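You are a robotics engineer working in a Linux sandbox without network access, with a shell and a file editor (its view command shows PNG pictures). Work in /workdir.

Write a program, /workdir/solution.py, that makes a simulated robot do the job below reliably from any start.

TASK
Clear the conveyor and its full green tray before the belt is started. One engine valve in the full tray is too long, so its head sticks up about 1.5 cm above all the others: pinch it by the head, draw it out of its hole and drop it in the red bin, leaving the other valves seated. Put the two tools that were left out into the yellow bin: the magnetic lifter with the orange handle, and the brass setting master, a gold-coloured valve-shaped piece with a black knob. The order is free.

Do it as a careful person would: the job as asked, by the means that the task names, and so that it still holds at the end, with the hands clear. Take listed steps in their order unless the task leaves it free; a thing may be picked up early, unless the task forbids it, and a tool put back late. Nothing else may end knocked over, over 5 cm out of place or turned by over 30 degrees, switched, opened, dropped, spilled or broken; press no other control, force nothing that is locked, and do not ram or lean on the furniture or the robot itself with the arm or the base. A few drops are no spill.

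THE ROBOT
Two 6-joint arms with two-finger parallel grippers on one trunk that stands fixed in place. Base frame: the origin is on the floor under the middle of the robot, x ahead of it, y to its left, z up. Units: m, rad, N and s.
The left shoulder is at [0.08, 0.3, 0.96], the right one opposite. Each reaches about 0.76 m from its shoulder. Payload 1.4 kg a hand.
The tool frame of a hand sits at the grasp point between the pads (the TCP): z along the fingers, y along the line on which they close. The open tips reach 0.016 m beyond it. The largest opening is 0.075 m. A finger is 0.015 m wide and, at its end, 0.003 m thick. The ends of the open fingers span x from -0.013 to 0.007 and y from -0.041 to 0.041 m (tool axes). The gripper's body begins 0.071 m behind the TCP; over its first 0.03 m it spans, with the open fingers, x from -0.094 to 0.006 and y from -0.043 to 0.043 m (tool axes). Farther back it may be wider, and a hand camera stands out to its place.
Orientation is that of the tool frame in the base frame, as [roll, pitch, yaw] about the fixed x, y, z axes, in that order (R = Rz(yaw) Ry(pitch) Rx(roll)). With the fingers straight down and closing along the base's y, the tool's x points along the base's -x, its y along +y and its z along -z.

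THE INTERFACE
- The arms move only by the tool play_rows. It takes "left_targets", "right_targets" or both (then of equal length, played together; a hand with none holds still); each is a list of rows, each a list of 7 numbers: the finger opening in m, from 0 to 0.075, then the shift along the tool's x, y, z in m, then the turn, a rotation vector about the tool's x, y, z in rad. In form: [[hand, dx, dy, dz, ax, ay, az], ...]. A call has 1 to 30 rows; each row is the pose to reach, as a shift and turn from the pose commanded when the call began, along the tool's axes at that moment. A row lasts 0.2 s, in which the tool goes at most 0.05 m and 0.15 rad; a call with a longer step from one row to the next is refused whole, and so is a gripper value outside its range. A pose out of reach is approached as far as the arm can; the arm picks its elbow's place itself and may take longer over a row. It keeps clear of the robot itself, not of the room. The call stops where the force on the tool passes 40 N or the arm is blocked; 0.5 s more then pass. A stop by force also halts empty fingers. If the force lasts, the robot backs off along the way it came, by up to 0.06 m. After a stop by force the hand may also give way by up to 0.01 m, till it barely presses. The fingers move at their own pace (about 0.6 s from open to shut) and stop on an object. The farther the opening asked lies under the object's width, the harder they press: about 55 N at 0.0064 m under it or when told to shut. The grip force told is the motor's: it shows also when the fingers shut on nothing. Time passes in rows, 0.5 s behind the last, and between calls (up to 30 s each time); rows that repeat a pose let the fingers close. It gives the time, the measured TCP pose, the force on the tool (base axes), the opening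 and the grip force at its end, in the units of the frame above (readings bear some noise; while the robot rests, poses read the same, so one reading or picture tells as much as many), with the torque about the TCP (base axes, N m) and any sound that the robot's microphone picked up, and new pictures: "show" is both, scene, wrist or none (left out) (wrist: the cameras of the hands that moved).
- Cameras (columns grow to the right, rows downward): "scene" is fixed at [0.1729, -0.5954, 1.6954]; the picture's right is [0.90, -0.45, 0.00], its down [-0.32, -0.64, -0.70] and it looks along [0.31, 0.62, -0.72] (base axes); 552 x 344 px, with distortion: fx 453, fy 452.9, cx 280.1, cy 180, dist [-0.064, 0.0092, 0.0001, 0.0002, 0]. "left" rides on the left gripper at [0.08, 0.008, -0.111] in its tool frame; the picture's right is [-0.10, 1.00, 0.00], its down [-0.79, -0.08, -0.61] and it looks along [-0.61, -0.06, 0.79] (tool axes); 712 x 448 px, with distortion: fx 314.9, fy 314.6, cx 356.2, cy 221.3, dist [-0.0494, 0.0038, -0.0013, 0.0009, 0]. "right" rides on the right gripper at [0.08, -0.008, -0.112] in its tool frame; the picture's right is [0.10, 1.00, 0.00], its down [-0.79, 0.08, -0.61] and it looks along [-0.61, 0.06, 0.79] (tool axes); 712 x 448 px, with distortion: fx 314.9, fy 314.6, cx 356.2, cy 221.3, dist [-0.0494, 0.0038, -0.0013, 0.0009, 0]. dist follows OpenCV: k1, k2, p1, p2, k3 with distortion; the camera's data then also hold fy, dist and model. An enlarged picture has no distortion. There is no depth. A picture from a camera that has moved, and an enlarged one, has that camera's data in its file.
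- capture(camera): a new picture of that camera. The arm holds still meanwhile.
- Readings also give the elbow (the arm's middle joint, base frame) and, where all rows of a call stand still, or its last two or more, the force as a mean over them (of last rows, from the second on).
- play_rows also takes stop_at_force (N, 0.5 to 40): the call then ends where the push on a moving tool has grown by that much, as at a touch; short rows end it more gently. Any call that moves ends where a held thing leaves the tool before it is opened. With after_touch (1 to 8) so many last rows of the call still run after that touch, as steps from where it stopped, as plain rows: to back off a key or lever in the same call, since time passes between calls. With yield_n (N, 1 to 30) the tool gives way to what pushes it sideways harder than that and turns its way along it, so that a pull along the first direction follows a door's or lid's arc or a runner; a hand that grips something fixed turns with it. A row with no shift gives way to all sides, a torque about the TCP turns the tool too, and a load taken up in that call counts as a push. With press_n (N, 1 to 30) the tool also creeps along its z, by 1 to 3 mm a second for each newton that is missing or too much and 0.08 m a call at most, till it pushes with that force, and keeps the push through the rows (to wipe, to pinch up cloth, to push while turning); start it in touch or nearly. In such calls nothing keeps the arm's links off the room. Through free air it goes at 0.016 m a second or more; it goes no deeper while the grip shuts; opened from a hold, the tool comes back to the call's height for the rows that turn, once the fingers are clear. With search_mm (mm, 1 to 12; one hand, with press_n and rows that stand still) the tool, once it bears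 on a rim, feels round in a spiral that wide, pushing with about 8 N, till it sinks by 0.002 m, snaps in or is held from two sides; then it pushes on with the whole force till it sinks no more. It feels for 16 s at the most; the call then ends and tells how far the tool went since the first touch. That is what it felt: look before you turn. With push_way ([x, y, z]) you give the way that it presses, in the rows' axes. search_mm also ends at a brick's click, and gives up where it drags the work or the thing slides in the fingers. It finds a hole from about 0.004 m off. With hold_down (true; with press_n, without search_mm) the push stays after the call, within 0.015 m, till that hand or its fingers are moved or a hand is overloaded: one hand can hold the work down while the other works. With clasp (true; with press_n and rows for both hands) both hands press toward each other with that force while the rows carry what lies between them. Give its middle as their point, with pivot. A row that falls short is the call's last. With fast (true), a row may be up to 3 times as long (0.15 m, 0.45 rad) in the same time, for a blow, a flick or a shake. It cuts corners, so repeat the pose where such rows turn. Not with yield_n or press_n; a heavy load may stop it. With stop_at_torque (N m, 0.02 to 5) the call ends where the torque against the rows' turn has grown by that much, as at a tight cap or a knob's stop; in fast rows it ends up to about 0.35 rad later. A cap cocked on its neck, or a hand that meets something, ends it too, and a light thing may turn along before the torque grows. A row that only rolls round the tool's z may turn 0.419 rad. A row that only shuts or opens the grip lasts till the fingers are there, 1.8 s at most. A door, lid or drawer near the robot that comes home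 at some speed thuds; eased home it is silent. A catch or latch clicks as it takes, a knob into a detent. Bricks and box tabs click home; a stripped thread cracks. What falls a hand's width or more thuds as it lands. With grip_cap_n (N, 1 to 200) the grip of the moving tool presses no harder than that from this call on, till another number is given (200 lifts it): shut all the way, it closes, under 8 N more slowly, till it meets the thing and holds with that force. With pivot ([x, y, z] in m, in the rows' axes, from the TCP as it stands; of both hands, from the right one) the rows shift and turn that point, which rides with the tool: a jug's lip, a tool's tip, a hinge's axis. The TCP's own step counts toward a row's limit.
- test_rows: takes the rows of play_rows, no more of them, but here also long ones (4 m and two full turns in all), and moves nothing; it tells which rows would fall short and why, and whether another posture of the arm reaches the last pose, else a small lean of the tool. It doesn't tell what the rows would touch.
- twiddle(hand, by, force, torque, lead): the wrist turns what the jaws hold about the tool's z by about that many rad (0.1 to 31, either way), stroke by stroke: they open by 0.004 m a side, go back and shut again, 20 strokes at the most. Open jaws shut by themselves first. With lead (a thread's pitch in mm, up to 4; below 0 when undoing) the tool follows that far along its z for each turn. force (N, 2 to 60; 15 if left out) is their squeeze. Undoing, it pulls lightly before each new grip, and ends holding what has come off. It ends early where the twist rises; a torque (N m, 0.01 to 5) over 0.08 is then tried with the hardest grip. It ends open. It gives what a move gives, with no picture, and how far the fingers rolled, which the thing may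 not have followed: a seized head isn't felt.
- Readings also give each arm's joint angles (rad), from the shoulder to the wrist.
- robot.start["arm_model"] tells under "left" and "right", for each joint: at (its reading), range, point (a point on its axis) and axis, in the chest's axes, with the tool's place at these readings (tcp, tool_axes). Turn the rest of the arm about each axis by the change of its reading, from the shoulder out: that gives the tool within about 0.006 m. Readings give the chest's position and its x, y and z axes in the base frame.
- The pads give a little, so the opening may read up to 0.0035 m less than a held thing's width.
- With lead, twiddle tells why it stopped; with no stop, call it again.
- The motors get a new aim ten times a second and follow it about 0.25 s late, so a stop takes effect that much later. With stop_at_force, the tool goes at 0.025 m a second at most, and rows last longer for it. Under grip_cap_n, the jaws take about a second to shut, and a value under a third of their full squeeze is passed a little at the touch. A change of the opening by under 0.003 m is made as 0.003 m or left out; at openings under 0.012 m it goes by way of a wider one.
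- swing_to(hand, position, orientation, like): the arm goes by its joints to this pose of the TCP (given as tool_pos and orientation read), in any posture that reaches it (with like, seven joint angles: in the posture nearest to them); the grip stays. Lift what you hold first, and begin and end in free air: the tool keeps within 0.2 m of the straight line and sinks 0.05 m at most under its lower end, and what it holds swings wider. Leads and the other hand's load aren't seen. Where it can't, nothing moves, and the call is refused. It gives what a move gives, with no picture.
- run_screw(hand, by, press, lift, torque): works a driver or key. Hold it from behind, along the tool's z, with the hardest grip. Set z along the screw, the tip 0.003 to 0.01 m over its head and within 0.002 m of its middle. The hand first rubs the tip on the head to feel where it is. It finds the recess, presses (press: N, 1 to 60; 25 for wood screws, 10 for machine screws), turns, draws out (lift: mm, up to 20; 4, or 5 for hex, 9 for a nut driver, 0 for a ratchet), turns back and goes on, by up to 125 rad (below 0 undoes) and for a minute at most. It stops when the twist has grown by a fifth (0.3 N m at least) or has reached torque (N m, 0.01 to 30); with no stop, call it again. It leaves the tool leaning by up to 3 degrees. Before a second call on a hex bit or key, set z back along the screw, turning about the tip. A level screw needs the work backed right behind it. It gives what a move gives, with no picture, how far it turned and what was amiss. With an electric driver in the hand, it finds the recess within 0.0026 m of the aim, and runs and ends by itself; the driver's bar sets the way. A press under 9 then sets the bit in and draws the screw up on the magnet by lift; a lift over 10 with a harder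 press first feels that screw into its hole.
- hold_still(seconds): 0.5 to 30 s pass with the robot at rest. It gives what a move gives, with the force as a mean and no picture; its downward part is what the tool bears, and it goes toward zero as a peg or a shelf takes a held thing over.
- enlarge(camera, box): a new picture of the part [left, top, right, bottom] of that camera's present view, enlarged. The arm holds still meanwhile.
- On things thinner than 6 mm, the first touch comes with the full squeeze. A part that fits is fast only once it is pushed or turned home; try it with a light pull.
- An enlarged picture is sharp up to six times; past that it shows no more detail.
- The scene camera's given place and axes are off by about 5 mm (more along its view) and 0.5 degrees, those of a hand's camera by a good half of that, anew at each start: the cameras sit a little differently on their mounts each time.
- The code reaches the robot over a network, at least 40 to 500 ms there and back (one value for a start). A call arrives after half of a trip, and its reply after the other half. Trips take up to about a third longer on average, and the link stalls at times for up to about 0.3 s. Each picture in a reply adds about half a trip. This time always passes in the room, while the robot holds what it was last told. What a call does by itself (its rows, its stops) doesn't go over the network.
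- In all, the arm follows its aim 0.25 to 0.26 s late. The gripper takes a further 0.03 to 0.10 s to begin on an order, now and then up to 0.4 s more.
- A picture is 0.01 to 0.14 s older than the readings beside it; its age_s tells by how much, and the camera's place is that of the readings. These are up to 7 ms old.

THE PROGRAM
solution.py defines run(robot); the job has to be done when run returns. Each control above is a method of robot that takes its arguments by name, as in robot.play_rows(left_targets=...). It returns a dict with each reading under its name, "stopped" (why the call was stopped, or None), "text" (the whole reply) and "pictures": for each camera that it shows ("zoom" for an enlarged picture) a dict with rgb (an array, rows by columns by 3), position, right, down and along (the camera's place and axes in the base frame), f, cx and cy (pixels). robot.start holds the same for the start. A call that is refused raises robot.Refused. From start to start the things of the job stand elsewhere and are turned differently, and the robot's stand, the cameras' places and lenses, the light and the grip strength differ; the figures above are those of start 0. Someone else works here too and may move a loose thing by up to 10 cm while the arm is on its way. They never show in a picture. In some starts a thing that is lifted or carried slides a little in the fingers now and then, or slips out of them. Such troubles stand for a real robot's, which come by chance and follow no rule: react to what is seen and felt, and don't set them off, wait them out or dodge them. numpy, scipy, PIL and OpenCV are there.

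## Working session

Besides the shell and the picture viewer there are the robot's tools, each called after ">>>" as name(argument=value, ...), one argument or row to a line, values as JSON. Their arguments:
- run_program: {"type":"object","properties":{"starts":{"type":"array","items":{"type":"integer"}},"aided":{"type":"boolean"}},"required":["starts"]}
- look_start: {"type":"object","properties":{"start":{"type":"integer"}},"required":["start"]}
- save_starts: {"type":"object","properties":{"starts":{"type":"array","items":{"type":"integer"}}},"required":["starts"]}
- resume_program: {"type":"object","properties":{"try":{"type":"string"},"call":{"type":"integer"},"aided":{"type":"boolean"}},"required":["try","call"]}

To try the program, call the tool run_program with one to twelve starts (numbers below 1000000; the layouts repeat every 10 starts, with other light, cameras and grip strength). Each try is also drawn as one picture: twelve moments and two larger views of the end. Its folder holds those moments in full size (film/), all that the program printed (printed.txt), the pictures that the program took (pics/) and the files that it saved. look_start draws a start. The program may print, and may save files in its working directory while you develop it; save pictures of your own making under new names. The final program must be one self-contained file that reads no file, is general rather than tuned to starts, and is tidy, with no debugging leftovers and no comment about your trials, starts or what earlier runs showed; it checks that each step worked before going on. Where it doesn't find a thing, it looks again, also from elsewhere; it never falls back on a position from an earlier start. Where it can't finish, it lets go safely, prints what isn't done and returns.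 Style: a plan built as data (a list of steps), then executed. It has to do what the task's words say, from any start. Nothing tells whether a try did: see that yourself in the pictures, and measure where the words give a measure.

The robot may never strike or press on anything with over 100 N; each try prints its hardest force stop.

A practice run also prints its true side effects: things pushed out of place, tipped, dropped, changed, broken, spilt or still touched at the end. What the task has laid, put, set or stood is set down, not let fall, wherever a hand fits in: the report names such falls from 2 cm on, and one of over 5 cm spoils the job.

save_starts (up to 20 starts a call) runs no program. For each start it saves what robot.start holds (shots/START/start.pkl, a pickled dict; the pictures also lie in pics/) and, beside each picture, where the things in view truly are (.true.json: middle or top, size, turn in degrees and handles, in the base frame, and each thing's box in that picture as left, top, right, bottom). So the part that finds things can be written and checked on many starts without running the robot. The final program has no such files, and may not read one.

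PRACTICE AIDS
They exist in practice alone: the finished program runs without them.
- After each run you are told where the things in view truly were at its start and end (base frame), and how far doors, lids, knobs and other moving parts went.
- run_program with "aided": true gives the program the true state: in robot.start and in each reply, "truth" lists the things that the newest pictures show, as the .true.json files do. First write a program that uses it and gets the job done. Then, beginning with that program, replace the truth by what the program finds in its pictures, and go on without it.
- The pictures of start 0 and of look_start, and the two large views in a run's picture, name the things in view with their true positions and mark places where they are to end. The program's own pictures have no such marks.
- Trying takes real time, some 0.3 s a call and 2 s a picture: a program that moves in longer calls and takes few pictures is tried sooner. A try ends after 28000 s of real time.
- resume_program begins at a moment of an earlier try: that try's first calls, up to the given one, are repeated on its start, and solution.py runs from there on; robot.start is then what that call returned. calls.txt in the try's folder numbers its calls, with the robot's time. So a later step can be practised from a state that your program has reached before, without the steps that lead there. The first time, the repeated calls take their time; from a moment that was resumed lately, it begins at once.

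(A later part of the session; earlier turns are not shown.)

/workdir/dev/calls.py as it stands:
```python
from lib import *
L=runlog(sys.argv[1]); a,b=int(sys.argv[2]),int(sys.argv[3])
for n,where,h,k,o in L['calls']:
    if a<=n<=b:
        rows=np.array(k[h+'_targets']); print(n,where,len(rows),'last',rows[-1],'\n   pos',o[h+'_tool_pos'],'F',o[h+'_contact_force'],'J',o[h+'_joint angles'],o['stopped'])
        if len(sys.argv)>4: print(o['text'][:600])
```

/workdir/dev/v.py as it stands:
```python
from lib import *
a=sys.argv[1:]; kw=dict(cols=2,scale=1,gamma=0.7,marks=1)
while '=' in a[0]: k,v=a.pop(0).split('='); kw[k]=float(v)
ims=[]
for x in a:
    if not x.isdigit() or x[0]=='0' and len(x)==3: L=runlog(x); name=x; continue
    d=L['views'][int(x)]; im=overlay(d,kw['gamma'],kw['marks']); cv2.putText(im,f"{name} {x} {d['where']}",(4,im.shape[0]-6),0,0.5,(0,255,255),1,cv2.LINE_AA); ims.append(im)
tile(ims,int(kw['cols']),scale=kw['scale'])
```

```bash
cd /workdir; cut -c1-210 runs/015_start25/dbg.txt | sed -n 1,175p
```

```text
[  0    0.0]   truth long engine valve [0.582, -0.288, 0.881] -180.0 1
[  0    0.0]   truth reject bin [0.488, 0.079, 0.835] -90.0 0
[  0    0.0]   truth brass setting master [0.468, 0.218, 0.814] 180.0 84
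[  0    0.0]   truth rework bin [0.608, 0.08, 0.835] -90.0 0
[  0    0.0]   truth magnetic lifter [0.59, 0.277, 0.814] 180.0 90
[  1    0.0] view 0 find_tray>tray_views  
[  1    0.0] lock (85, array([0.1, 0.3, 0.4]), array([-0.03,  0.01, -0.02]))
[  1    0.0] miscount [0. 0. 0.]
[  3    9.7] view 1 calibrate>look_at [ 0.3869 -0.1502  1.0505] 0.0749
[  3    9.7] lock (61, array([ 0.3, -0.3, -1. ]), array([-0.13, -0.11,  0.02]))
[  3    9.7] offsets [ 0.03  0.04 -0.01 -0.28  1.49 -2.19] [-12.7  -6.4  -2.2] misfit 0.03
[  5   17.4] view 2 calibrate>look_at [ 0.4134 -0.1384  1.0504] 0.0749
[  5   17.4] lock (76, array([-0.3,  0.1, -1.5]), array([-0.19, -0.21,  0.02]))
[  5   17.4] offsets [-0.16 -0.18 -0.09 -0.16  1.42 -2.42] [-15.2  -8.3  -3.8] misfit 0.47
[  7   27.0] view 3 calibrate>look_at [ 0.3951 -0.1577  1.0458] 0.0749
[  7   27.0] lock (69, array([-0.4, -0.4,  0. ]), array([ 0.08, -0.2 ,  0.06]))
[  7   27.0] offsets [-0.33 -0.34 -0.13  0.14  1.43 -2.55] [-14.9 -10.4  -4.1] misfit 0.69
[  7   27.0] camera_offset [ 1.4  1.8 -2. ]
[  7   27.0] offsets [-0.19 -0.11 -0.05 -0.16  1.51 -2.38] [-14.3 -10.9  -3.2] misfit 0.46
[  7   27.0] miscount [0. 0. 0.]
[  8   27.0] view 4 survey  
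[  8   27.0] fit_bin 0 [0.4769 0.0748 1.5976 0.0003] 0.88
[  8   27.0] fit_bin 2 [ 0.5951  0.0767  1.5777 -0.0014] 0.9
[  8   27.0] fit_rod magnet [0.5783 0.2738 0.814  1.5837 0.    ] 0.26
[  8   27.0] fit_rod magnet [0.5792 0.2711 0.8174 1.5769 0.0192] 0.26
[  9   27.0] view 5 survey>find_bins  
[  9   27.0] fit_bin 0 [0.4769 0.0749 1.5944 0.0002] 0.88
[  9   27.0] fit_bin 2 [ 0.595   0.0767  1.5777 -0.0014] 0.9
[ 11   49.7] view 6 survey>find_bins>outlooks [0.4702 0.0622 1.0214] 0.0749
[ 11   49.7] fit_bin 0 [0.4795 0.0808 1.5699 0.0018] 0.92
[ 11   49.7] fit_bin 2 [ 0.5977  0.0804  1.559  -0.0016] 0.55
[ 13   54.9] view 7 stow>find_rod>outlooks [0.4315 0.049  0.9754] 0.0749
[ 13   54.9] fit_bin 0 [0.4785 0.0771 1.5715 0.0001] 0.8
[ 13   54.9] fit_bin 2 [0.5964 0.0745 1.5374 0.0002] 0.32
[ 13   54.9] fit_rod brass  [0.4585 0.2143 0.8145 1.5915 0.108 ] 0.42
[ 13   54.9] fit_rod brass  [0.4584 0.2133 0.8158 1.586  0.1047] 0.31
[ 15   70.2] view 8 stow>find_rod>outlooks [0.4642 0.056  0.9815] 0.0749
[ 15   70.2] fit_bin 0 [0.4791 0.0809 1.5825 0.002 ] 0.93
[ 15   70.2] fit_bin 2 [ 0.5975  0.0794  1.5689 -0.0002] 0.42
[ 15   70.2] fit_rod brass  [0.458  0.2163 0.8145 1.6015 0.108 ] 0.65
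[ 15   70.2] fit_rod brass  [0.4579 0.2167 0.8139 1.6009 0.1122] 0.52
[ 17   87.4] view 9 stow>find_rod>outlooks [0.472  0.2266 0.9646] 0.0749
[ 17   87.4] fit_bin 0 [0.4774 0.0794 1.5702 0.0008] 0.53
[ 17   87.4] fit_bin 2 [ 0.596   0.0844  1.5736 -0.0037] 0.88
[ 17   87.4] fit_rod magnet [0.5771 0.2774 0.814  1.5711 0.    ] 0.37
[ 17   87.4] fit_rod brass  [0.456  0.2156 0.8145 1.5846 0.108 ] 0.61
[ 17   87.4] fit_rod brass  [ 0.4592  0.2163  0.8314  1.6446 -0.228 ] 0.52
[ 19  107.8] view 10 stow>find_rod>outlooks [0.4803 0.3789 0.9801] 0.0749
[ 19  107.8] fit_bin 0 [ 0.4831  0.0792  1.6011 -0.    ] 0.2
[ 19  107.8] fit_bin 2 [ 0.5915  0.0941  1.5541 -0.0054] 0.35
[ 19  107.8] fit_rod brass  [0.4526 0.2199 0.8145 1.5797 0.108 ] 0.67
[ 19  107.8] fit_rod brass  [ 0.4533  0.2185  0.8182  1.609  -0.0418] 0.61
[ 21  129.1] view 11 stow>find_rod>outlooks [ 0.4712 -0.0296  0.9786] 0.0749
[ 21  129.1] fit_bin 0 [0.4788 0.0755 1.5936 0.0024] 0.86
[ 21  129.1] fit_bin 2 [ 0.5961  0.0753  1.5687 -0.0011] 0.31
[ 21  129.1] PRINT put the lifter into the yellow bin: the magnetic lifter is not in sight
[ 23  144.9] view 12 stow>find_rod>outlooks [ 0.4237 -0.0342  0.9653] 0.0749
[ 23  144.9] fit_bin 0 [0.4781 0.0769 1.5648 0.0012] 0.59
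[ 23  144.9] fit_bin 2 [ 0.5957  0.0818  1.5278 -0.    ] 0.2
[ 25  161.1] view 13 stow>find_rod>outlooks [0.464  0.056  0.9743] 0.0749
[ 25  161.1] fit_bin 0 [0.4788 0.0805 1.5857 0.0015] 0.91
[ 25  161.1] fit_bin 2 [0.5979 0.079  1.5728 0.0001] 0.41
[ 25  161.1] fit_rod brass  [0.4581 0.2165 0.8145 1.6038 0.108 ] 0.65
[ 25  161.1] fit_rod brass  [0.4584 0.2155 0.8163 1.6044 0.1017] 0.52
[ 27  177.3] view 14 stow>find_rod>outlooks [0.4714 0.226  0.9715] 0.0749
[ 27  177.3] fit_bin 0 [0.479  0.0853 1.6214 0.002 ] 0.48
[ 27  177.3] fit_bin 2 [ 0.5946  0.0875  1.5541 -0.0006] 0.87
[ 27  177.3] fit_rod magnet [0.5764 0.2768 0.814  1.5854 0.    ] 0.37
[ 27  177.3] fit_rod magnet [ 0.5764  0.2775  0.8164  1.5567 -0.0655] 0.31
[ 27  177.3] fit_rod brass  [0.4561 0.2153 0.8145 1.5841 0.108 ] 0.6
[ 27  177.3] fit_rod brass  [ 0.4587  0.2157  0.8302  1.6383 -0.2041] 0.53
[ 29  197.3] view 15 stow>find_rod>outlooks [0.4838 0.3824 0.9784] 0.0749
[ 29  197.3] fit_bin 0 [0.4824 0.0805 1.5544 0.    ] 0.2
[ 29  197.3] fit_bin 2 [ 0.5896  0.096   1.5741 -0.0024] 0.29
[ 29  197.3] fit_rod brass  [0.4528 0.2192 0.8145 1.5761 0.108 ] 0.63
[ 29  197.3] fit_rod brass  [ 0.4537  0.2177  0.8193  1.6096 -0.0662] 0.57
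[ 31  216.3] view 16 stow>find_rod>outlooks [ 0.467  -0.0331  0.9766] 0.0749
[ 31  216.3] fit_bin 0 [0.4784 0.0761 1.582  0.0021] 0.82
[ 31  216.3] fit_bin 2 [0.5935 0.078  1.6014 0.0002] 0.27
[ 31  216.3] PRINT put the lifter into the yellow bin: the magnetic lifter is not in sight
[ 33  231.3] view 17 stow>find_rod>outlooks [ 0.4237 -0.0336  0.9686] 0.0749
[ 33  231.3] fit_bin 0 [0.4783 0.0759 1.5648 0.0011] 0.59
[ 33  231.3] fit_bin 2 [ 0.5923  0.0873  1.6058 -0.    ] 0.2
[ 35  245.9] view 18 stow>find_rod>outlooks [0.4643 0.0543 0.9706] 0.0749
[ 35  245.9] fit_bin 0 [0.4793 0.0801 1.5836 0.002 ] 0.9
[ 35  245.9] fit_bin 2 [ 0.5985  0.0785  1.5742 -0.0003] 0.41
[ 35  245.9] fit_rod brass  [0.4586 0.2167 0.8145 1.6001 0.108 ] 0.65
[ 35  245.9] fit_rod brass  [0.4589 0.216  0.8154 1.6049 0.1087] 0.52
[ 37  261.8] view 19 stow>find_rod>outlooks [0.4718 0.2261 0.9757] 0.0749
[ 37  261.8] fit_bin 0 [0.4788 0.0859 1.6242 0.0022] 0.47
[ 37  261.8] fit_bin 2 [ 0.5954  0.0849  1.5751 -0.0031] 0.89
[ 37  261.8] fit_rod magnet [0.5752 0.2777 0.814  1.5955 0.    ] 0.45
[ 37  261.8] fit_rod magnet [0.5745 0.2772 0.8168 1.6218 0.1084] 0.4
[ 37  261.8] fit_rod brass  [0.4554 0.2157 0.8145 1.5871 0.108 ] 0.62
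[ 37  261.8] fit_rod brass  [ 0.458   0.2164  0.8313  1.6375 -0.2225] 0.54
[ 37  261.8] plan_grasp left [ 0.075   0.0095 -0.0102 -0.0745 -1.      0.0476] 3.11
[ 37  261.8] plan_release [ 0.0267  0.0009 -1.8556 -0.0003 -0.0069  0.0037] z [ 0.28  0.02 -0.96] 2.82
[ 37  261.8] plan_grasp left [ 0.0573  0.0097  0.0016 -0.0894  1.      0.0442] 3.21
[ 37  261.8] plan_release [ 2.9916 -0.0056  1.8754  0.0004 -0.0079 -0.0036] z [ 0.3  -0.04 -0.95] 5.66
[ 38  286.8] grip 0.0476 -> 0.0479 0.0
[ 41  297.7] settle 1 calls err [ 0.2 -1.  -4. ] 0.4 F [ 0.5 -0.4  0.5]
[ 42  298.8] view 20 stow>pick [0.5636 0.2886 0.8837] 0.0479
[ 42  298.8] fit_rod magnet [0.5739 0.2766 0.814  1.5626 0.    ] 0.55
[ 44  302.6] settle 2 calls err [-1.2  1.  -0.5] 0.1 F [-5.9 -0.5  2.2]
[ 45  303.6] view 21 stow>pick [0.5666 0.29   0.8465] 0.0479
[ 45  303.6] fit_rod magnet [0.5742 0.2758 0.814  1.5604 0.    ] 0.55
[ 49  309.0] settle 4 calls err [ 0.1 -0.3 -0.6] 0.1 F [3.4 0.1 0.1]
[ 50  310.0] view 22 stow>pick [0.5738 0.2894 0.8229] 0.0479
[ 50  310.0] fit_rod magnet [0.5755 0.2746 0.814  1.5696 0.    ] 0.49
[ 51  312.4] grip 0 -> 0.0198 56.1
[ 52  314.4]   truth magnetic lifter [0.579, 0.278, 0.887] 180.0 90
[ 53  315.5] view 23 stow>pick [0.5625 0.2881 0.8962] 0.0194
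[ 53  315.5] fit_rod magnet [0.0144 0.0137 0.0002 3.0967 0.0072] 0.61
[ 53  315.5] load [ 0.0144 -0.0002  0.0137] [-0.999  -0.0072  0.0448] world [0.5641 0.2739 0.8824]
[ 53  315.5] plan_release [-0.1367  0.0025 -1.8526 -0.0004 -0.004   0.002 ] z [ 0.28  0.01 -0.96] 2.51
[ 54  322.1]   truth magnetic lifter [0.587, 0.091, 0.912] 171.0 88
[ 55  323.3]   truth magnetic lifter [0.59, 0.091, 0.894] 171.0 87
[ 55  323.3] settle 1 calls err [ 0.3 -0.8 -2.7] 0.4 F [-4.1  2.2 -1.7]
[ 56  324.4] view 24 stow>put [0.5765 0.1039 0.9033] 0.0194
[ 56  324.4] fit_bin 0 [ 0.4778  0.0775  1.5797 -0.0021] 0.48
[ 56  324.4] fit_bin 2 [ 0.5965  0.0885  1.5742 -0.0023] 0.44
[ 56  324.4] fit_rod magnet [0.0144 0.0139 0.0001 3.1087 0.013 ] 0.64
[ 56  324.4] load [ 0.0144 -0.0001  0.0139] [-0.9994 -0.013   0.0329] world [0.5789 0.0899 0.8893]
[ 57  329.6]   truth magnetic lifter [0.614, 0.084, 0.83] 172.0 88
[ 58  330.7]   truth magnetic lifter [0.615, 0.083, 0.825] 172.0 88
[ 59  331.8]   truth magnetic lifter [0.613, 0.084, 0.825] 172.0 89
[ 60  332.8] settle 4 calls err [ 2.6 -1.2 -0.1] 0.9 F [ 0.2 -0.3  0. ]
[ 61  333.9] view 25 stow>put [0.5993 0.0978 0.8342] 0.0194
[ 61  333.9] fit_bin 0 [0.4814 0.0715 1.5801 0.0003] 0.36
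[ 61  333.9] fit_bin 2 [ 0.5947  0.0738  1.5687 -0.0032] 0.44
[ 62  337.6]   truth rework bin [0.603, 0.083, 0.835] -88.0 0
[ 62  337.6]   truth magnetic lifter [0.61, 0.086, 0.818] 171.0 90
[ 62  337.6] grip 0.0298 -> 0.0293 0.0
[ 63  339.7]   truth rework bin [0.602, 0.085, 0.835] -88.0 0
[ 65  343.5] view 26 stow>find_rod>outlooks [0.572  0.1426 0.9709] 0.0296
[ 65  343.5] fit_bin 0 [0.4799 0.0769 1.5905 0.0009] 0.63
[ 65  343.5] fit_bin 2 [0.5895 0.0844 1.6017 0.0001] 0.58
[ 65  343.5] fit_rod magnet [0.5955 0.0866 0.8181 1.4271 0.    ] 0.62
[ 65  343.5] fit_rod magnet [0.5962 0.0873 0.8152 1.4407 0.0902] 0.64
[ 65  343.5] fit_rod brass  [0.4593 0.1826 0.8145 1.7813 0.108 ] 0.25
[ 67  362.2] view 27 stow>find_rod>outlooks [0.444  0.2601 0.9761] 0.0296
[ 67  362.2] fit_bin 0 [ 0.4803  0.0834  1.6914 -0.0004] 0.29
[ 67  362.2] fit_bin 2 [ 0.5915  0.0843  1.5557 -0.    ] 0.2
[ 67  362.2] fit_rod brass  [0.4522 0.2132 0.8145 1.5887 0.108 ] 0.62
[ 67  362.2] fit_rod brass  [ 0.4523  0.2123  0.8219  1.5905 -0.0179] 0.52
[ 67  362.2] plan_grasp left [ 0.0761  0.0062  0.0655  0.002  -1.      0.0297] 2.06
[ 67  362.2] plan_release [-0.0302  0.0176 -1.7046  0.0009  0.0189 -0.0012] z [ 0.13 -0.05 -0.99] 4.88
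[ 67  362.2] plan_grasp left [ 0.08    0.0057 -0.1272 -0.0001  1.      0.0356] 2.61
[ 67  362.2] plan_release [ 0.3008 -0.0095  1.1907  0.005   0.0146  0.003 ] z [ 0.39 -0.01 -0.92] 9.45
[ 68  378.6] grip 0.0297 -> 0.0296 0.1
[ 70  382.1] settle 1 calls err [-0.   0.5 -0.9] 0.2 F [-7.1  1.6 -1.4]
[ 71  383.2] view 28 stow>pick [0.4517 0.2275 0.8914] 0.0296
[ 71  383.2] fit_rod brass  [0.4541 0.2087 0.8145 1.5845 0.108 ] 0.6
[ 73  386.6] settle 2 calls err [ 0.1 -0.1 -1.9] 0.3 F [2.3 0.  0.8]
[ 74  387.7] view 29 stow>pick [0.4539 0.2224 0.8454] 0.0296
[ 74  387.7] fit_rod brass  [0.4554 0.2073 0.8145 1.586  0.108 ] 0.48
[ 76  390.9] settle 2 calls err [-0.   0.   0.9] 0.2 F [0.  0.4 1.9]
[ 77  392.0] view 30 stow>pick [0.4552 0.2211 0.8232] 0.0296
[ 77  392.0] fit_rod brass  [0.4552 0.2059 0.8145 1.5823 0.108 ] 0.35
[ 78  394.7] grip 0 -> 0.0042 55.4
[ 79  397.0]   truth reject bin [0.488, 0.077, 0.835] -89.0 0
[ 79  397.0]   truth brass setting master [0.466, 0.217, 0.893] 180.0 83
[ 80  398.0] view 31 stow>pick [0.4529 0.2205 0.9032] 0.0042
[ 80  398.0] fit_rod brass  [ 0.0122  0.0073 -0.0005 -3.0797  0.0032] 0.34
[ 80  398.0] load [ 0.0147 -0.      0.0076] [-0.9979 -0.     -0.0641] world [0.4529 0.2061 0.8949]
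[ 80  398.0] plan_release [-0.0281 -0.001  -1.6996  0.0008  0.0193 -0.0035] z [ 0.13 -0.06 -0.99] 4.21
[ 81  404.3]   truth brass setting master [0.562, 0.102, 0.914] 180.0 90
[ 82  405.6]   truth brass setting master [0.564, 0.101, 0.903] -180.0 90
[ 82  405.6] settle 1 calls err [2.  0.1 3. ] 0.6 F [ 3.2 -0.6  1.9]
[ 83  406.6] view 32 stow>put [0.5496 0.1057 0.9101] 0.0042
[ 83  406.6] fit_bin 0 [ 0.4757  0.0738  1.5865 -0.0027] 0.59
[ 83  406.6] fit_bin 2 [ 0.5888  0.0822  1.6046 -0.0047] 0.52
[ 83  406.6] fit_rod brass  [ 0.0145  0.0075 -0.0005 -3.0799 -0.0188] 0.31
[ 83  406.6] load [ 0.0147 -0.      0.0076] [-0.9979 -0.     -0.0641] world [0.5506 0.0905 0.9035]
[ 84  411.4]   truth brass setting master [0.583, 0.093, 0.825] -180.0 90
```

```bash
cd /workdir/dev; python3 v.py cols=2 marks=0 015_start25 4 6 9 10 19 24
```

```text
(no output)
```

View /tmp/m.png

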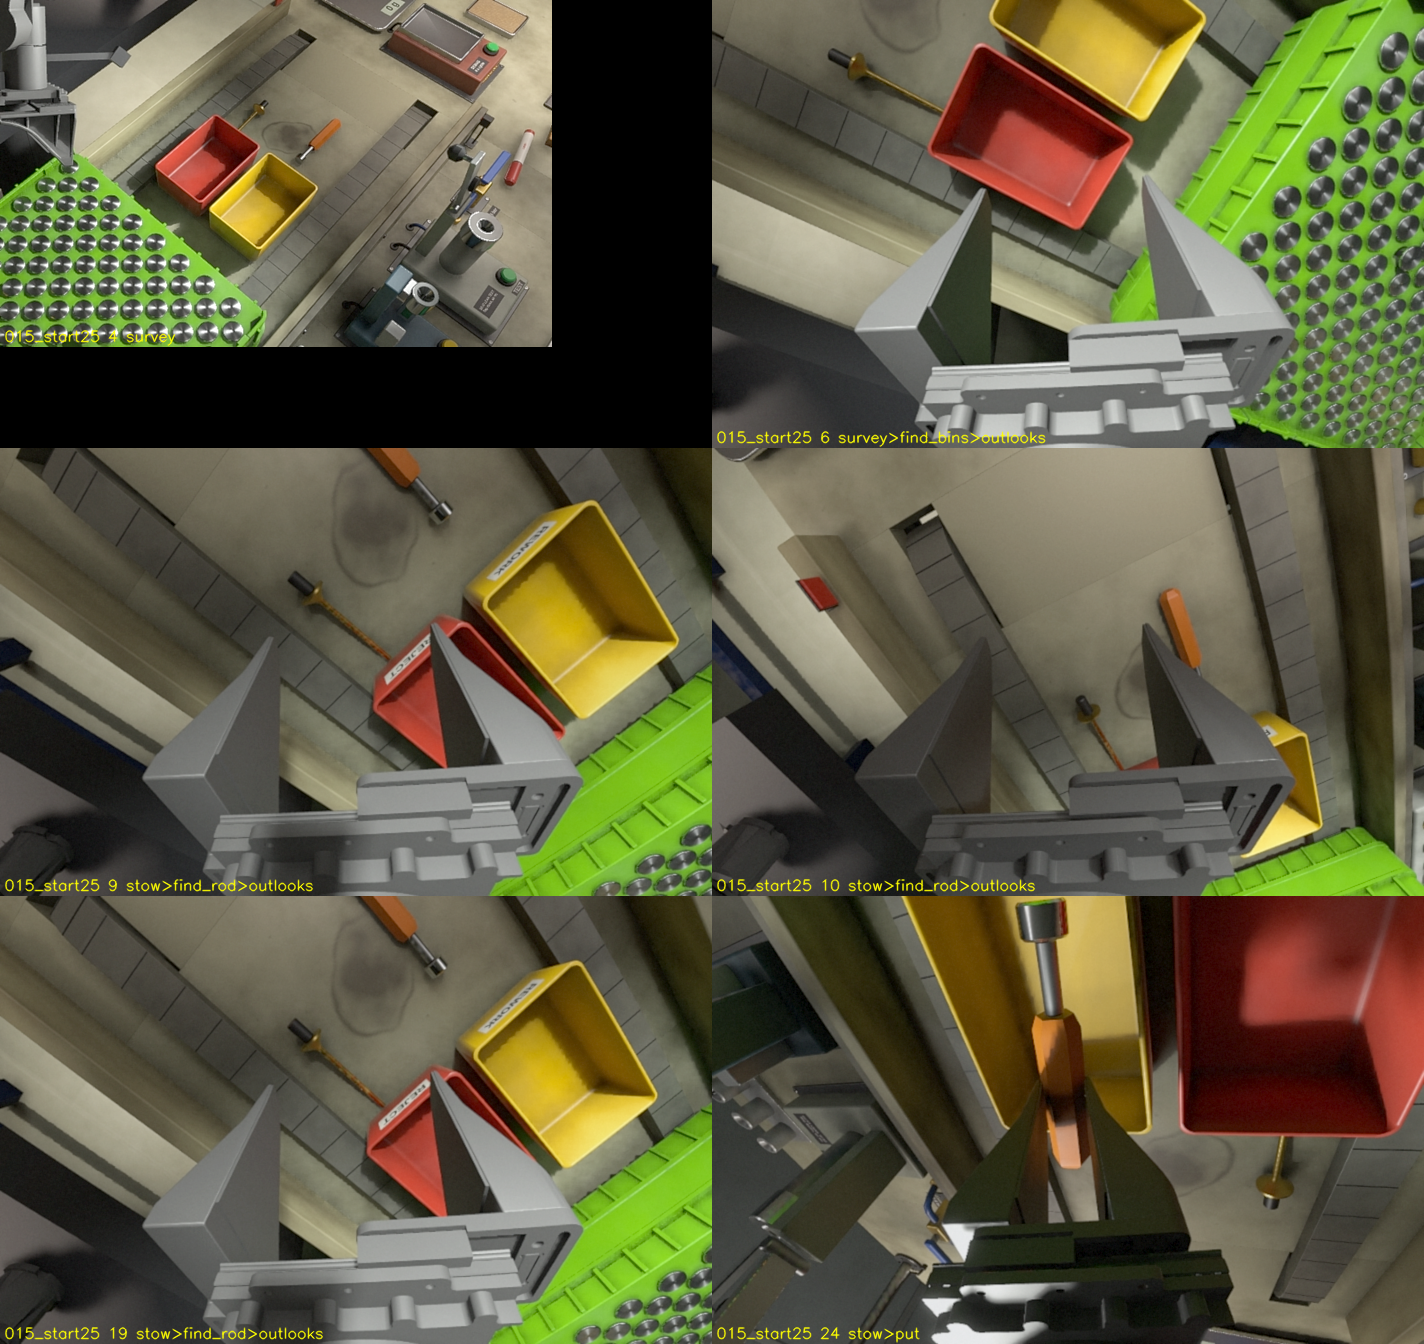

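```bash
cd /workdir/dev; python3 v.py cols=2 marks=1 015_start25 24 25 26 30; python3 calls.py 015_start25 56 64
```

```text
56 stow>put 1 last [0. 0. 0. 0. 0. 0. 0.] 
   pos [0.5895, 0.1088, 0.906] F [-6.7, 1.9, -2.1] J [0.29, 0.993, 0.0, 0.681, 1.206, 1.639, 1.766] None
57 stow>put 8 last [ 0.     0.004 -0.002  0.072  0.002  0.018 -0.008] 
   pos [0.614, 0.1013, 0.8415] F [-9.1, 1.9, 0.1] J [0.286, 1.169, 0.0, 0.602, 1.101, 1.625, 1.768] None
58 stow>put 1 last [ 0.    -0.001  0.004  0.002 -0.002  0.002 -0.001] 
   pos [0.6146, 0.1013, 0.8375] F [13.5, -5.2, 1.4] J [0.286, 1.138, 0.0, 0.684, 1.035, 1.625, 1.768] None
59 stow>put 1 last [ 0.    -0.001  0.003 -0.001 -0.012  0.    -0.   ] 
   pos [0.613, 0.1017, 0.8375] F [5.6, -2.6, 0.4] J [0.284, 1.133, 0.0, 0.696, 1.033, 1.616, 1.768] None
60 stow>put 1 last [ 0.    -0.001  0.002 -0.001 -0.008 -0.005  0.001] 
   pos [0.6121, 0.1023, 0.8374] F [0.2, -0.3, 0.0] J [0.283, 1.121, 0.0, 0.719, 1.019, 1.618, 1.766] None
61 stow>put 1 last [0. 0. 0. 0. 0. 0. 0.] 
   pos [0.612, 0.1024, 0.8375] F [2.5, -1.4, 0.5] J [0.283, 1.121, 0.0, 0.719, 1.021, 1.618, 1.768] None
62 stow>put>lay_down 3 last [0.03 0.   0.   0.   0.   0.   0.  ] 
   pos [0.6107, 0.103, 0.8385] F [-2.7, 0.7, 0.1] J [0.283, 1.119, 0.0, 0.717, 1.028, 1.618, 1.766] None
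63 stow>put>lay_down 6 last [ 0.03  -0.004 -0.001 -0.079 -0.     0.     0.   ] 
   pos [0.5856, 0.1113, 0.9005] F [7.1, -2.3, -1.3] J [0.281, 1.002, 0.0, 0.684, 1.222, 1.616, 1.766] None
64 stow>find_rod>outlooks>go 7 last [ 0.03  -0.037 -0.013 -0.073 -0.074  0.346 -0.338] 
   pos [0.5859, 0.1485, 0.9749] F [5.8, 0.8, 0.8] J [0.106, 0.904, 0.0, 0.672, 1.328, 1.225, 1.934] None
```

View /tmp/m.png

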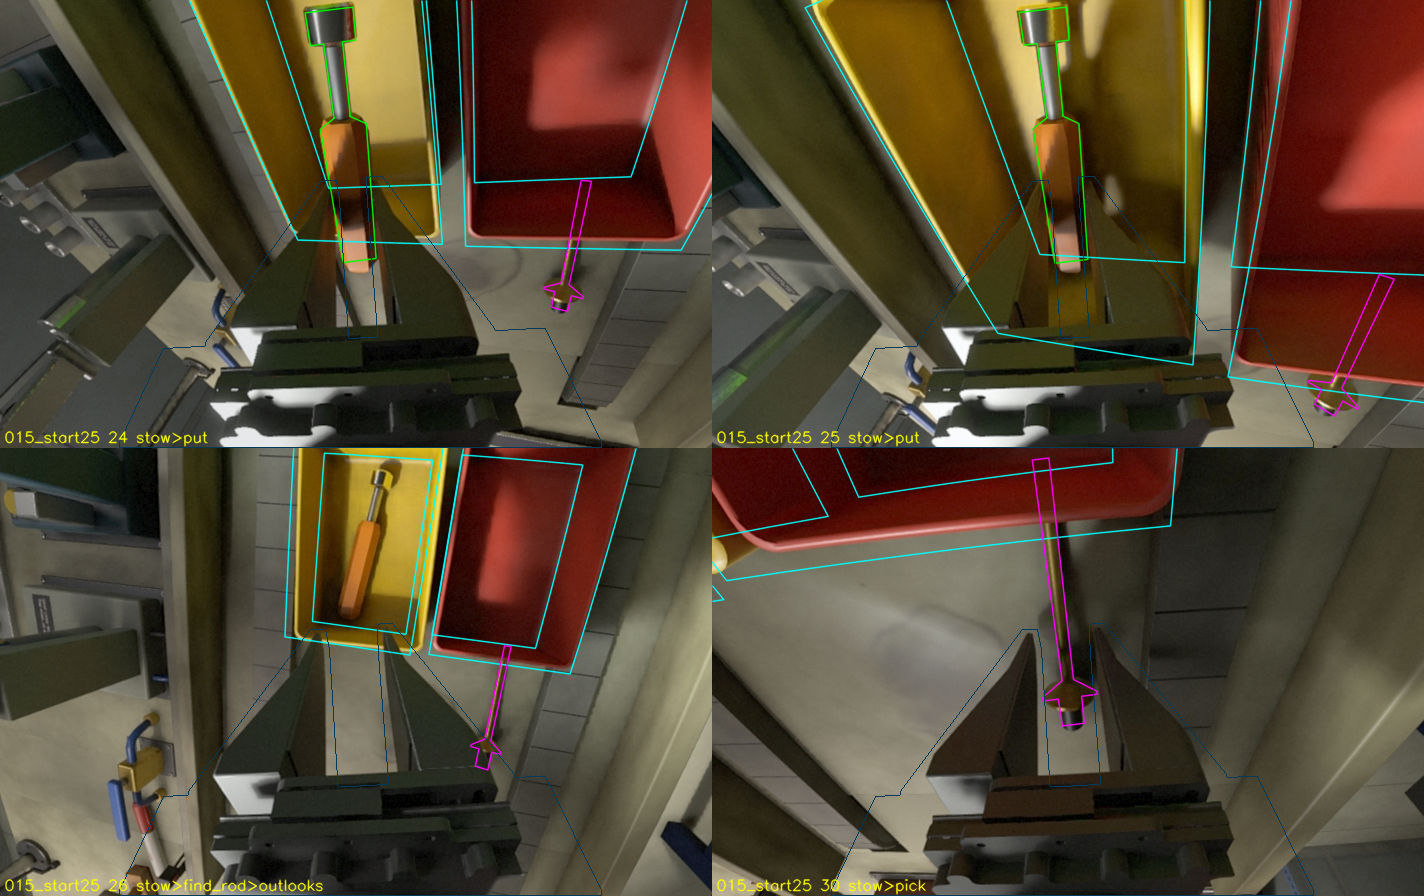

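```bash
cd /workdir; grep -n "truth\|PRINT\|grip\|STOP" runs/014_start19/dbg.txt | head -30 | cut -c1-150; for r in runs/01[2-5]*; do echo -n "$r: "; awk '/grip 0 ->/{exit} /truth/{n++} END{print n-5}' $r/dbg.txt; done | grep -v ": 0"; grep -h "STOP" runs/01[2-5]*/dbg.txt | cut -c1-200
```

```text
1:[  0    0.0]   truth long engine valve [0.582, -0.238, 0.881] -180.0 1
2:[  0    0.0]   truth reject bin [0.488, 0.129, 0.835] -90.0 0
3:[  0    0.0]   truth brass setting master [0.468, 0.268, 0.814] 180.0 84
4:[  0    0.0]   truth rework bin [0.608, 0.13, 0.835] -90.0 0
5:[  0    0.0]   truth magnetic lifter [0.59, 0.327, 0.814] 180.0 90
56:[ 22   93.5] grip 0.0446 -> 0.0451 0.0
66:[ 34  108.9] PRINT put the lifter into the yellow bin: the magnetic lifter is no longer where it was seen
75:[ 38  133.3] grip 0.0463 -> 0.0451 0.1
85:[ 47  146.2] grip 0 -> 0.0197 54.1
86:[ 48  147.7]   truth magnetic lifter [0.575, 0.328, 0.854] -180.0 90
91:[ 50  154.5]   truth rework bin [0.608, 0.127, 0.835] -90.0 0
92:[ 50  154.5]   truth magnetic lifter [0.625, 0.249, 0.843] -15.0 123
93:[ 50  154.5] STOPPED stopped in row 7 (left hand): the held thing left the tool; the commanded pose is now the measured one
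94:[ 50  154.5] PRINT put the lifter into the yellow bin: the magnetic lifter slipped out of the fingers
118:[ 60  195.8] PRINT put the lifter into the yellow bin: the magnetic lifter is not in sight
140:[ 70  246.8] PRINT put the lifter into the yellow bin: the magnetic lifter is not in sight
162:[ 80  297.7] PRINT put the lifter into the yellow bin: the magnetic lifter is not in sight
184:[ 90  342.9] PRINT put the lifter into the yellow bin: the magnetic lifter is not in sight
194:[ 93  366.6] grip 0.032 -> 0.032 0.0
204:[102  380.1] grip 0 -> 0.0043 53.6
205:[103  381.8]   truth brass setting master [0.463, 0.269, 0.862] 178.0 83
210:[105  388.0]   truth brass setting master [0.604, 0.142, 0.909] -167.0 87
211:[106  389.1]   truth brass setting master [0.605, 0.143, 0.891] -167.0 86
219:[108  395.3]   truth brass setting master [0.608, 0.135, 0.899] -168.0 86
220:[109  396.3]   truth brass setting master [0.606, 0.136, 0.892] -168.0 86
227:[111  401.3]   truth brass setting master [0.623, 0.129, 0.83] -168.0 86
228:[112  402.3]   truth brass setting master [0.626, 0.129, 0.828] -168.0 86
229:[113  403.3]   truth brass setting master [0.625, 0.13, 0.822] -168.0 86
234:[115  407.3]   truth brass setting master [0.627, 0.131, 0.818] -169.0 83
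235:[115  407.3] grip 0.0143 -> 0.0143 0.1
runs/012_start1: 1
runs/012_start4: 1
runs/012_start6: 1
runs/013_start11: 1
runs/013_start12: 1
runs/013_start9: 1
runs/014_start15: 1
runs/014_start16: 1
runs/015_start22: 1
runs/015_start23: 1
runs/015_start24: 1
runs/015_start26: 1
[ 59  141.0] STOPPED stopped in row 4 (left hand): the held thing left the tool; the commanded pose is now the measured one
[ 28   80.8] STOPPED stopped in row 4 (left hand): the held thing left the tool; the commanded pose is now the measured one
[ 71  181.2] STOPPED stopped in row 4 (left hand): the held thing left the tool; the commanded pose is now the measured one
[ 86  213.4] STOPPED stopped in row 4 (left hand): the held thing left the tool; the commanded pose is now the measured one
[ 26   64.9] STOPPED stopped in row 4 (left hand): the held thing left the tool; the commanded pose is now the measured one
[ 50  154.5] STOPPED stopped in row 7 (left hand): the held thing left the tool; the commanded pose is now the measured one
[ 26  100.7] STOPPED stopped in row 6 (left hand): the held thing left the tool; the commanded pose is now the measured one
[ 24   90.8] STOPPED stopped in row 6 (left hand): the held thing left the tool; the commanded pose is now the measured one
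[ 28  127.1] STOPPED stopped in row 6 (left hand): the held thing left the tool; the commanded pose is now the measured one
```

```bash
cd /workdir; for r in 015_start22 015_start23 015_start26; do echo == $r; awk '/PRINT/{c++} {if(c<1) print; else if(k++<32) print}' runs/$r/dbg.txt | grep -v "fit_bin\|lock\|offsets\|miscount\|plan_" | tail -36 | cut -c1-170; done; sed -n 56,68p runs/014_start19/dbg.txt | cut -c1-170
```

```text
== 015_start22
[ 18   87.5] fit_rod magnet [0.5851 0.3251 0.814  1.5612 0.    ] 0.55
[ 19   90.5] settle 1 calls err [ 1.  -1.5  0.5] 0.5 F [-14.6  -2.4  -1.3]
[ 20   91.4] view 9 stow>pick [0.5836 0.3239 0.8492] 0.048
[ 20   91.4] fit_rod magnet [0.5859 0.3219 0.814  1.5588 0.    ] 0.56
[ 23   95.3] settle 3 calls err [-0.2 -0.9 -1.7] 0.3 F [-10.6  -1.3  -0.7]
[ 24   96.2] view 10 stow>pick [0.5847 0.3207 0.8231] 0.048
[ 24   96.2] fit_rod magnet [0.587  0.321  0.814  1.5588 0.    ] 0.55
[ 25   98.5]   truth magnetic lifter [0.588, 0.328, 0.815] 179.0 90
[ 25   98.5] grip 0 -> 0.0196 53.2
[ 26  100.7]   truth magnetic lifter [0.611, 0.308, 0.814] -6.0 90
[ 26  100.7] STOPPED stopped in row 6 (left hand): the held thing left the tool; the commanded pose is now the measured one
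[ 26  100.7] PRINT put the lifter into the yellow bin: the magnetic lifter slipped out of the fingers
[ 29  105.6] view 11 stow>find_rod>outlooks [0.5403 0.358  0.9747] 0.0
[ 29  105.6] fit_rod magnet [0.6048 0.3057 0.814  1.4666 0.    ] 0.51
[ 29  105.6] fit_rod magnet [0.6043 0.3049 0.8159 1.4846 0.1025] 0.47
[ 29  105.6] fit_rod brass  [0.4654 0.2638 0.8145 1.5803 0.108 ] 0.55
[ 29  105.6] fit_rod brass  [0.4658 0.2638 0.8159 1.5851 0.0986] 0.55
[ 30  132.0] grip 0.0459 -> 0.0461 0.0
[ 32  135.8] settle 1 calls err [-1.3  1.2 -1.8] 0.2 F [6.1 1.4 2.1]
[ 33  136.7] view 12 stow>pick [0.5833 0.2981 0.8864] 0.0461
[ 33  136.7] fit_rod magnet [0.6065 0.3031 0.814  1.4489 0.    ] 0.57
[ 34  139.3] settle 1 calls err [-1.   1.   1.1] 0.4 F [-10.7  -1.3  -0.4]
[ 35  140.2] view 13 stow>pick [0.5981 0.2967 0.8508] 0.0461
[ 35  140.2] fit_rod magnet [0.6073 0.3022 0.814  1.4488 0.    ] 0.61
[ 36  142.2] settle 1 calls err [ 0.5 -0.7  0.3] 0.4 F [-7.4 -0.4  0.6]
[ 37  143.1] view 14 stow>pick [0.6055 0.2947 0.8264] 0.0461
[ 37  143.1] fit_rod magnet [0.6084 0.3025 0.814  1.4485 0.    ] 0.56
[ 38  145.4]   truth magnetic lifter [0.613, 0.308, 0.815] -7.0 90
[ 38  145.4] grip 0 -> 0.0178 52.7
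[ 39  147.4]   truth magnetic lifter [0.587, 0.306, 0.881] -7.0 90
[ 40  148.3] view 15 stow>pick [0.5809 0.2921 0.894 ] 0.0178
[ 40  148.3] fit_rod magnet [-0.0076  0.0152  0.0003  3.0628  0.0102] 0.46
[ 40  148.3] load [-0.0076 -0.0003  0.0152] [-0.9968 -0.0102  0.0787] world [0.5842 0.2995 0.879 ]
[ 41  155.5]   truth magnetic lifter [0.613, 0.071, 0.914] -10.0 88
[ 42  156.6]   truth magnetic lifter [0.615, 0.07, 0.892] -10.0 88
[ 42  156.6] settle 1 calls err [-0.5 -1.8 -4.5] 0.4 F [ 2.  -1.4 -0.9]
== 015_start23
[ 17   79.4] fit_rod magnet [0.5797 0.3827 0.814  1.5573 0.    ] 0.62
[ 18   81.7] settle 1 calls err [-0.8 -0.   2.8] 0.5 F [-5.  -1.1  0.9]
[ 19   82.5] view 9 stow>pick [0.5735 0.3774 0.8505] 0.0469
[ 19   82.5] fit_rod magnet [0.5805 0.3821 0.814  1.5627 0.    ] 0.56
[ 21   85.3] settle 2 calls err [-1.6  0.5 -0.2] 0.6 F [-5.6 -0.9  1.9]
[ 22   86.1] view 10 stow>pick [0.5777 0.3776 0.8226] 0.0469
[ 22   86.1] fit_rod magnet [0.5806 0.3821 0.814  1.5627 0.    ] 0.58
[ 23   88.4]   truth magnetic lifter [0.588, 0.378, 0.814] 179.0 90
[ 23   88.4] grip 0 -> 0.0198 52.1
[ 24   90.8]   truth magnetic lifter [0.602, 0.36, 0.814] -1.0 90
[ 24   90.8] STOPPED stopped in row 6 (left hand): the held thing left the tool; the commanded pose is now the measured one
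[ 24   90.8] PRINT put the lifter into the yellow bin: the magnetic lifter slipped out of the fingers
[ 27   95.4] view 11 stow>find_rod>outlooks [0.5425 0.3362 0.9845] 0.0
[ 27   95.4] fit_rod magnet [0.5924 0.3631 0.814  1.5468 0.    ] 0.66
[ 27   95.4] fit_rod magnet [ 0.5921  0.3635  0.8165  1.5378 -0.0817] 0.6
[ 27   95.4] fit_rod brass  [0.4584 0.3199 0.8145 1.5784 0.108 ] 0.6
[ 27   95.4] fit_rod brass  [ 0.4611  0.3199  0.8218  1.6417 -0.073 ] 0.56
[ 28  125.8] grip 0.0456 -> 0.0458 0.1
[ 30  128.9] settle 1 calls err [ 2.4 -1.3  0.5] 0.7 F [ 1.3 -0.7  0.5]
[ 31  129.7] view 12 stow>pick [0.5771 0.3676 0.8897] 0.0458
[ 31  129.7] fit_rod magnet [0.5921 0.365  0.814  1.5431 0.    ] 0.62
[ 32  132.1] settle 1 calls err [0.1 0.3 3.3] 0.6 F [-2.9 -0.7  1. ]
[ 33  132.9] view 13 stow>pick [0.587  0.3717 0.8523] 0.0458
[ 33  132.9] fit_rod magnet [0.5928 0.3641 0.814  1.5477 0.    ] 0.56
[ 34  134.9] settle 1 calls err [-0.4  0.1 -1. ] 0.3 F [-2.  -0.1  0.1]
[ 35  135.7] view 14 stow>pick [0.591  0.3709 0.824 ] 0.0458
[ 35  135.7] fit_rod magnet [0.5927 0.3643 0.814  1.5496 0.    ] 0.54
[ 36  137.9] grip 0 -> 0.0196 52.0
[ 37  139.7]   truth magnetic lifter [0.58, 0.359, 0.883] -1.0 90
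[ 38  140.5] view 15 stow>pick [0.5703 0.3687 0.8934] 0.0196
[ 38  140.5] fit_rod magnet [-0.0078  0.0115  0.0003 -0.0149 -0.0036] 0.58
[ 38  140.5] load [-0.0078 -0.0003  0.0115] [ 0.9999  0.0036 -0.0149] world [0.5713 0.3609 0.8819]
[ 39  147.3]   truth magnetic lifter [0.606, 0.144, 0.908] -4.0 90
[ 40  148.3]   truth magnetic lifter [0.608, 0.143, 0.896] -4.0 90
[ 40  148.3] settle 1 calls err [ 0.5 -1.5 -1.5] 0.3 F [-7.6  2.8 -1.5]
[ 41  149.1] view 16 stow>put [0.5972 0.1537 0.907 ] 0.0194
== 015_start26
[ 21  116.1] fit_rod magnet [0.5855 0.3457 0.814  1.5778 0.    ] 0.5
[ 22  118.5] settle 1 calls err [-1.9 -2.3 -1.7] 0.6 F [-12.6  -0.3  -0.6]
[ 23  119.4] view 11 stow>pick [0.5792 0.3544 0.8454] 0.045
[ 23  119.4] fit_rod magnet [0.5858 0.3444 0.814  1.5784 0.    ] 0.44
[ 25  122.2] settle 2 calls err [ 1.2  0.4 -1.3] 0.2 F [10.  -0.1  3.3]
[ 26  123.0] view 12 stow>pick [0.5865 0.3559 0.8223] 0.045
[ 26  123.0] fit_rod magnet [0.5867 0.3443 0.814  1.5741 0.    ] 0.51
[ 27  125.2]   truth magnetic lifter [0.586, 0.328, 0.814] -180.0 90
[ 27  125.2] grip 0 -> 0.0198 56.0
[ 28  127.1]   truth magnetic lifter [0.634, 0.312, 0.814] -97.0 90
[ 28  127.1] STOPPED stopped in row 6 (left hand): the held thing left the tool; the commanded pose is now the measured one
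[ 28  127.1] PRINT put the lifter into the yellow bin: the magnetic lifter slipped out of the fingers
[ 31  131.4] view 13 stow>find_rod>outlooks [0.5478 0.3187 0.9806] 0.0
[ 31  131.4] fit_rod magnet [0.631  0.3286 0.814  1.4165 0.    ] 0.64
[ 31  131.4] fit_rod magnet [0.6305 0.3292 0.8167 1.445  0.1149] 0.58
[ 31  131.4] fit_rod brass  [0.4661 0.2825 0.8145 1.5857 0.108 ] 0.65
[ 31  131.4] fit_rod brass  [ 0.4683  0.283   0.8223  1.657  -0.1257] 0.59
[ 32  158.7] grip 0.03 -> 0.0299 0.0
[ 34  161.6] settle 1 calls err [ 1.2 -0.3  1.2] 0.6 F [-9.  -0.3 -2. ]
[ 35  162.4] view 14 stow>pick [0.6122 0.3243 0.8901] 0.0299
[ 35  162.4] fit_rod magnet [0.6308 0.3276 0.814  1.4303 0.    ] 0.56
[ 36  164.8] settle 1 calls err [-0.9 -0.   2.5] 0.4 F [-12.2   1.    0.6]
[ 37  165.6] view 15 stow>pick [0.6215 0.323  0.8499] 0.0299
[ 37  165.6] fit_rod magnet [0.6312 0.3265 0.814  1.4217 0.    ] 0.61
[ 38  167.6] settle 1 calls err [-0.8  0.3 -1.4] 0.7 F [-15.8   0.9  -0.8]
[ 39  168.4] view 16 stow>pick [0.6274 0.3222 0.8234] 0.0299
[ 39  168.4] fit_rod magnet [0.63   0.3265 0.814  1.4508 0.    ] 0.51
[ 40  170.6] grip 0 -> 0.0192 55.8
[ 41  172.5]   truth magnetic lifter [0.607, 0.313, 0.882] 179.0 90
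[ 42  173.3] view 17 stow>pick [0.6016 0.3243 0.8933] 0.0192
[ 42  173.3] fit_rod magnet [ 0.004   0.0106 -0.0002 -0.0267  0.0024] 0.6
[ 42  173.3] load [0.004  0.0002 0.0106] [ 0.9996 -0.0024 -0.0267] world [0.6043 0.3279 0.8829]
[ 43  180.1]   truth magnetic lifter [0.599, 0.14, 0.912] -9.0 92
[ 44  181.2]   truth magnetic lifter [0.599, 0.14, 0.888] -3.0 91
[ 45  182.0]   truth magnetic lifter [0.599, 0.141, 0.885] -2.0 90
[ 47  183.8]   truth magnetic lifter [0.599, 0.141, 0.887] -3.0 91
[ 22   93.5] grip 0.0446 -> 0.0451 0.0
[ 24   97.2] settle 1 calls err [-0.3 -0.5  2.7] 0.4 F [-3.9  0.3  1. ]
[ 25   98.0] view 12 stow>pick [0.5805 0.358  0.8909] 0.0451
[ 25   98.0] fit_rod magnet [0.5942 0.3437 0.814  1.5878 0.    ] 0.48
[ 26  100.5] settle 1 calls err [ 0.2 -0.7 -0.3] 0.3 F [-11.5  -0.7   0.7]
[ 27  101.4] view 13 stow>pick [0.5884 0.3578 0.8465] 0.0451
[ 27  101.4] fit_rod magnet [0.5941 0.3434 0.814  1.5781 0.    ] 0.44
[ 33  107.9] settle 6 calls err [ 0.3 -0.7 -2.1] 0.3 F [ 6.2 -1.5  1.3]
[ 34  108.9] view 14 stow>pick [0.5935 0.3576 0.8219] 0.0451
[ 34  108.9] fit_rod magnet [0.5943 0.3339 0.814  1.5767 0.    ] 0.47
[ 34  108.9] PRINT put the lifter into the yellow bin: the magnetic lifter is no longer where it was seen
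[ 37  115.0] view 15 stow>find_rod>outlooks [0.5615 0.3129 0.974 ] 0.0451
[ 37  115.0] fit_bin 0 [ 0.4938  0.1506  1.6326 -0.001 ] 0.33
```

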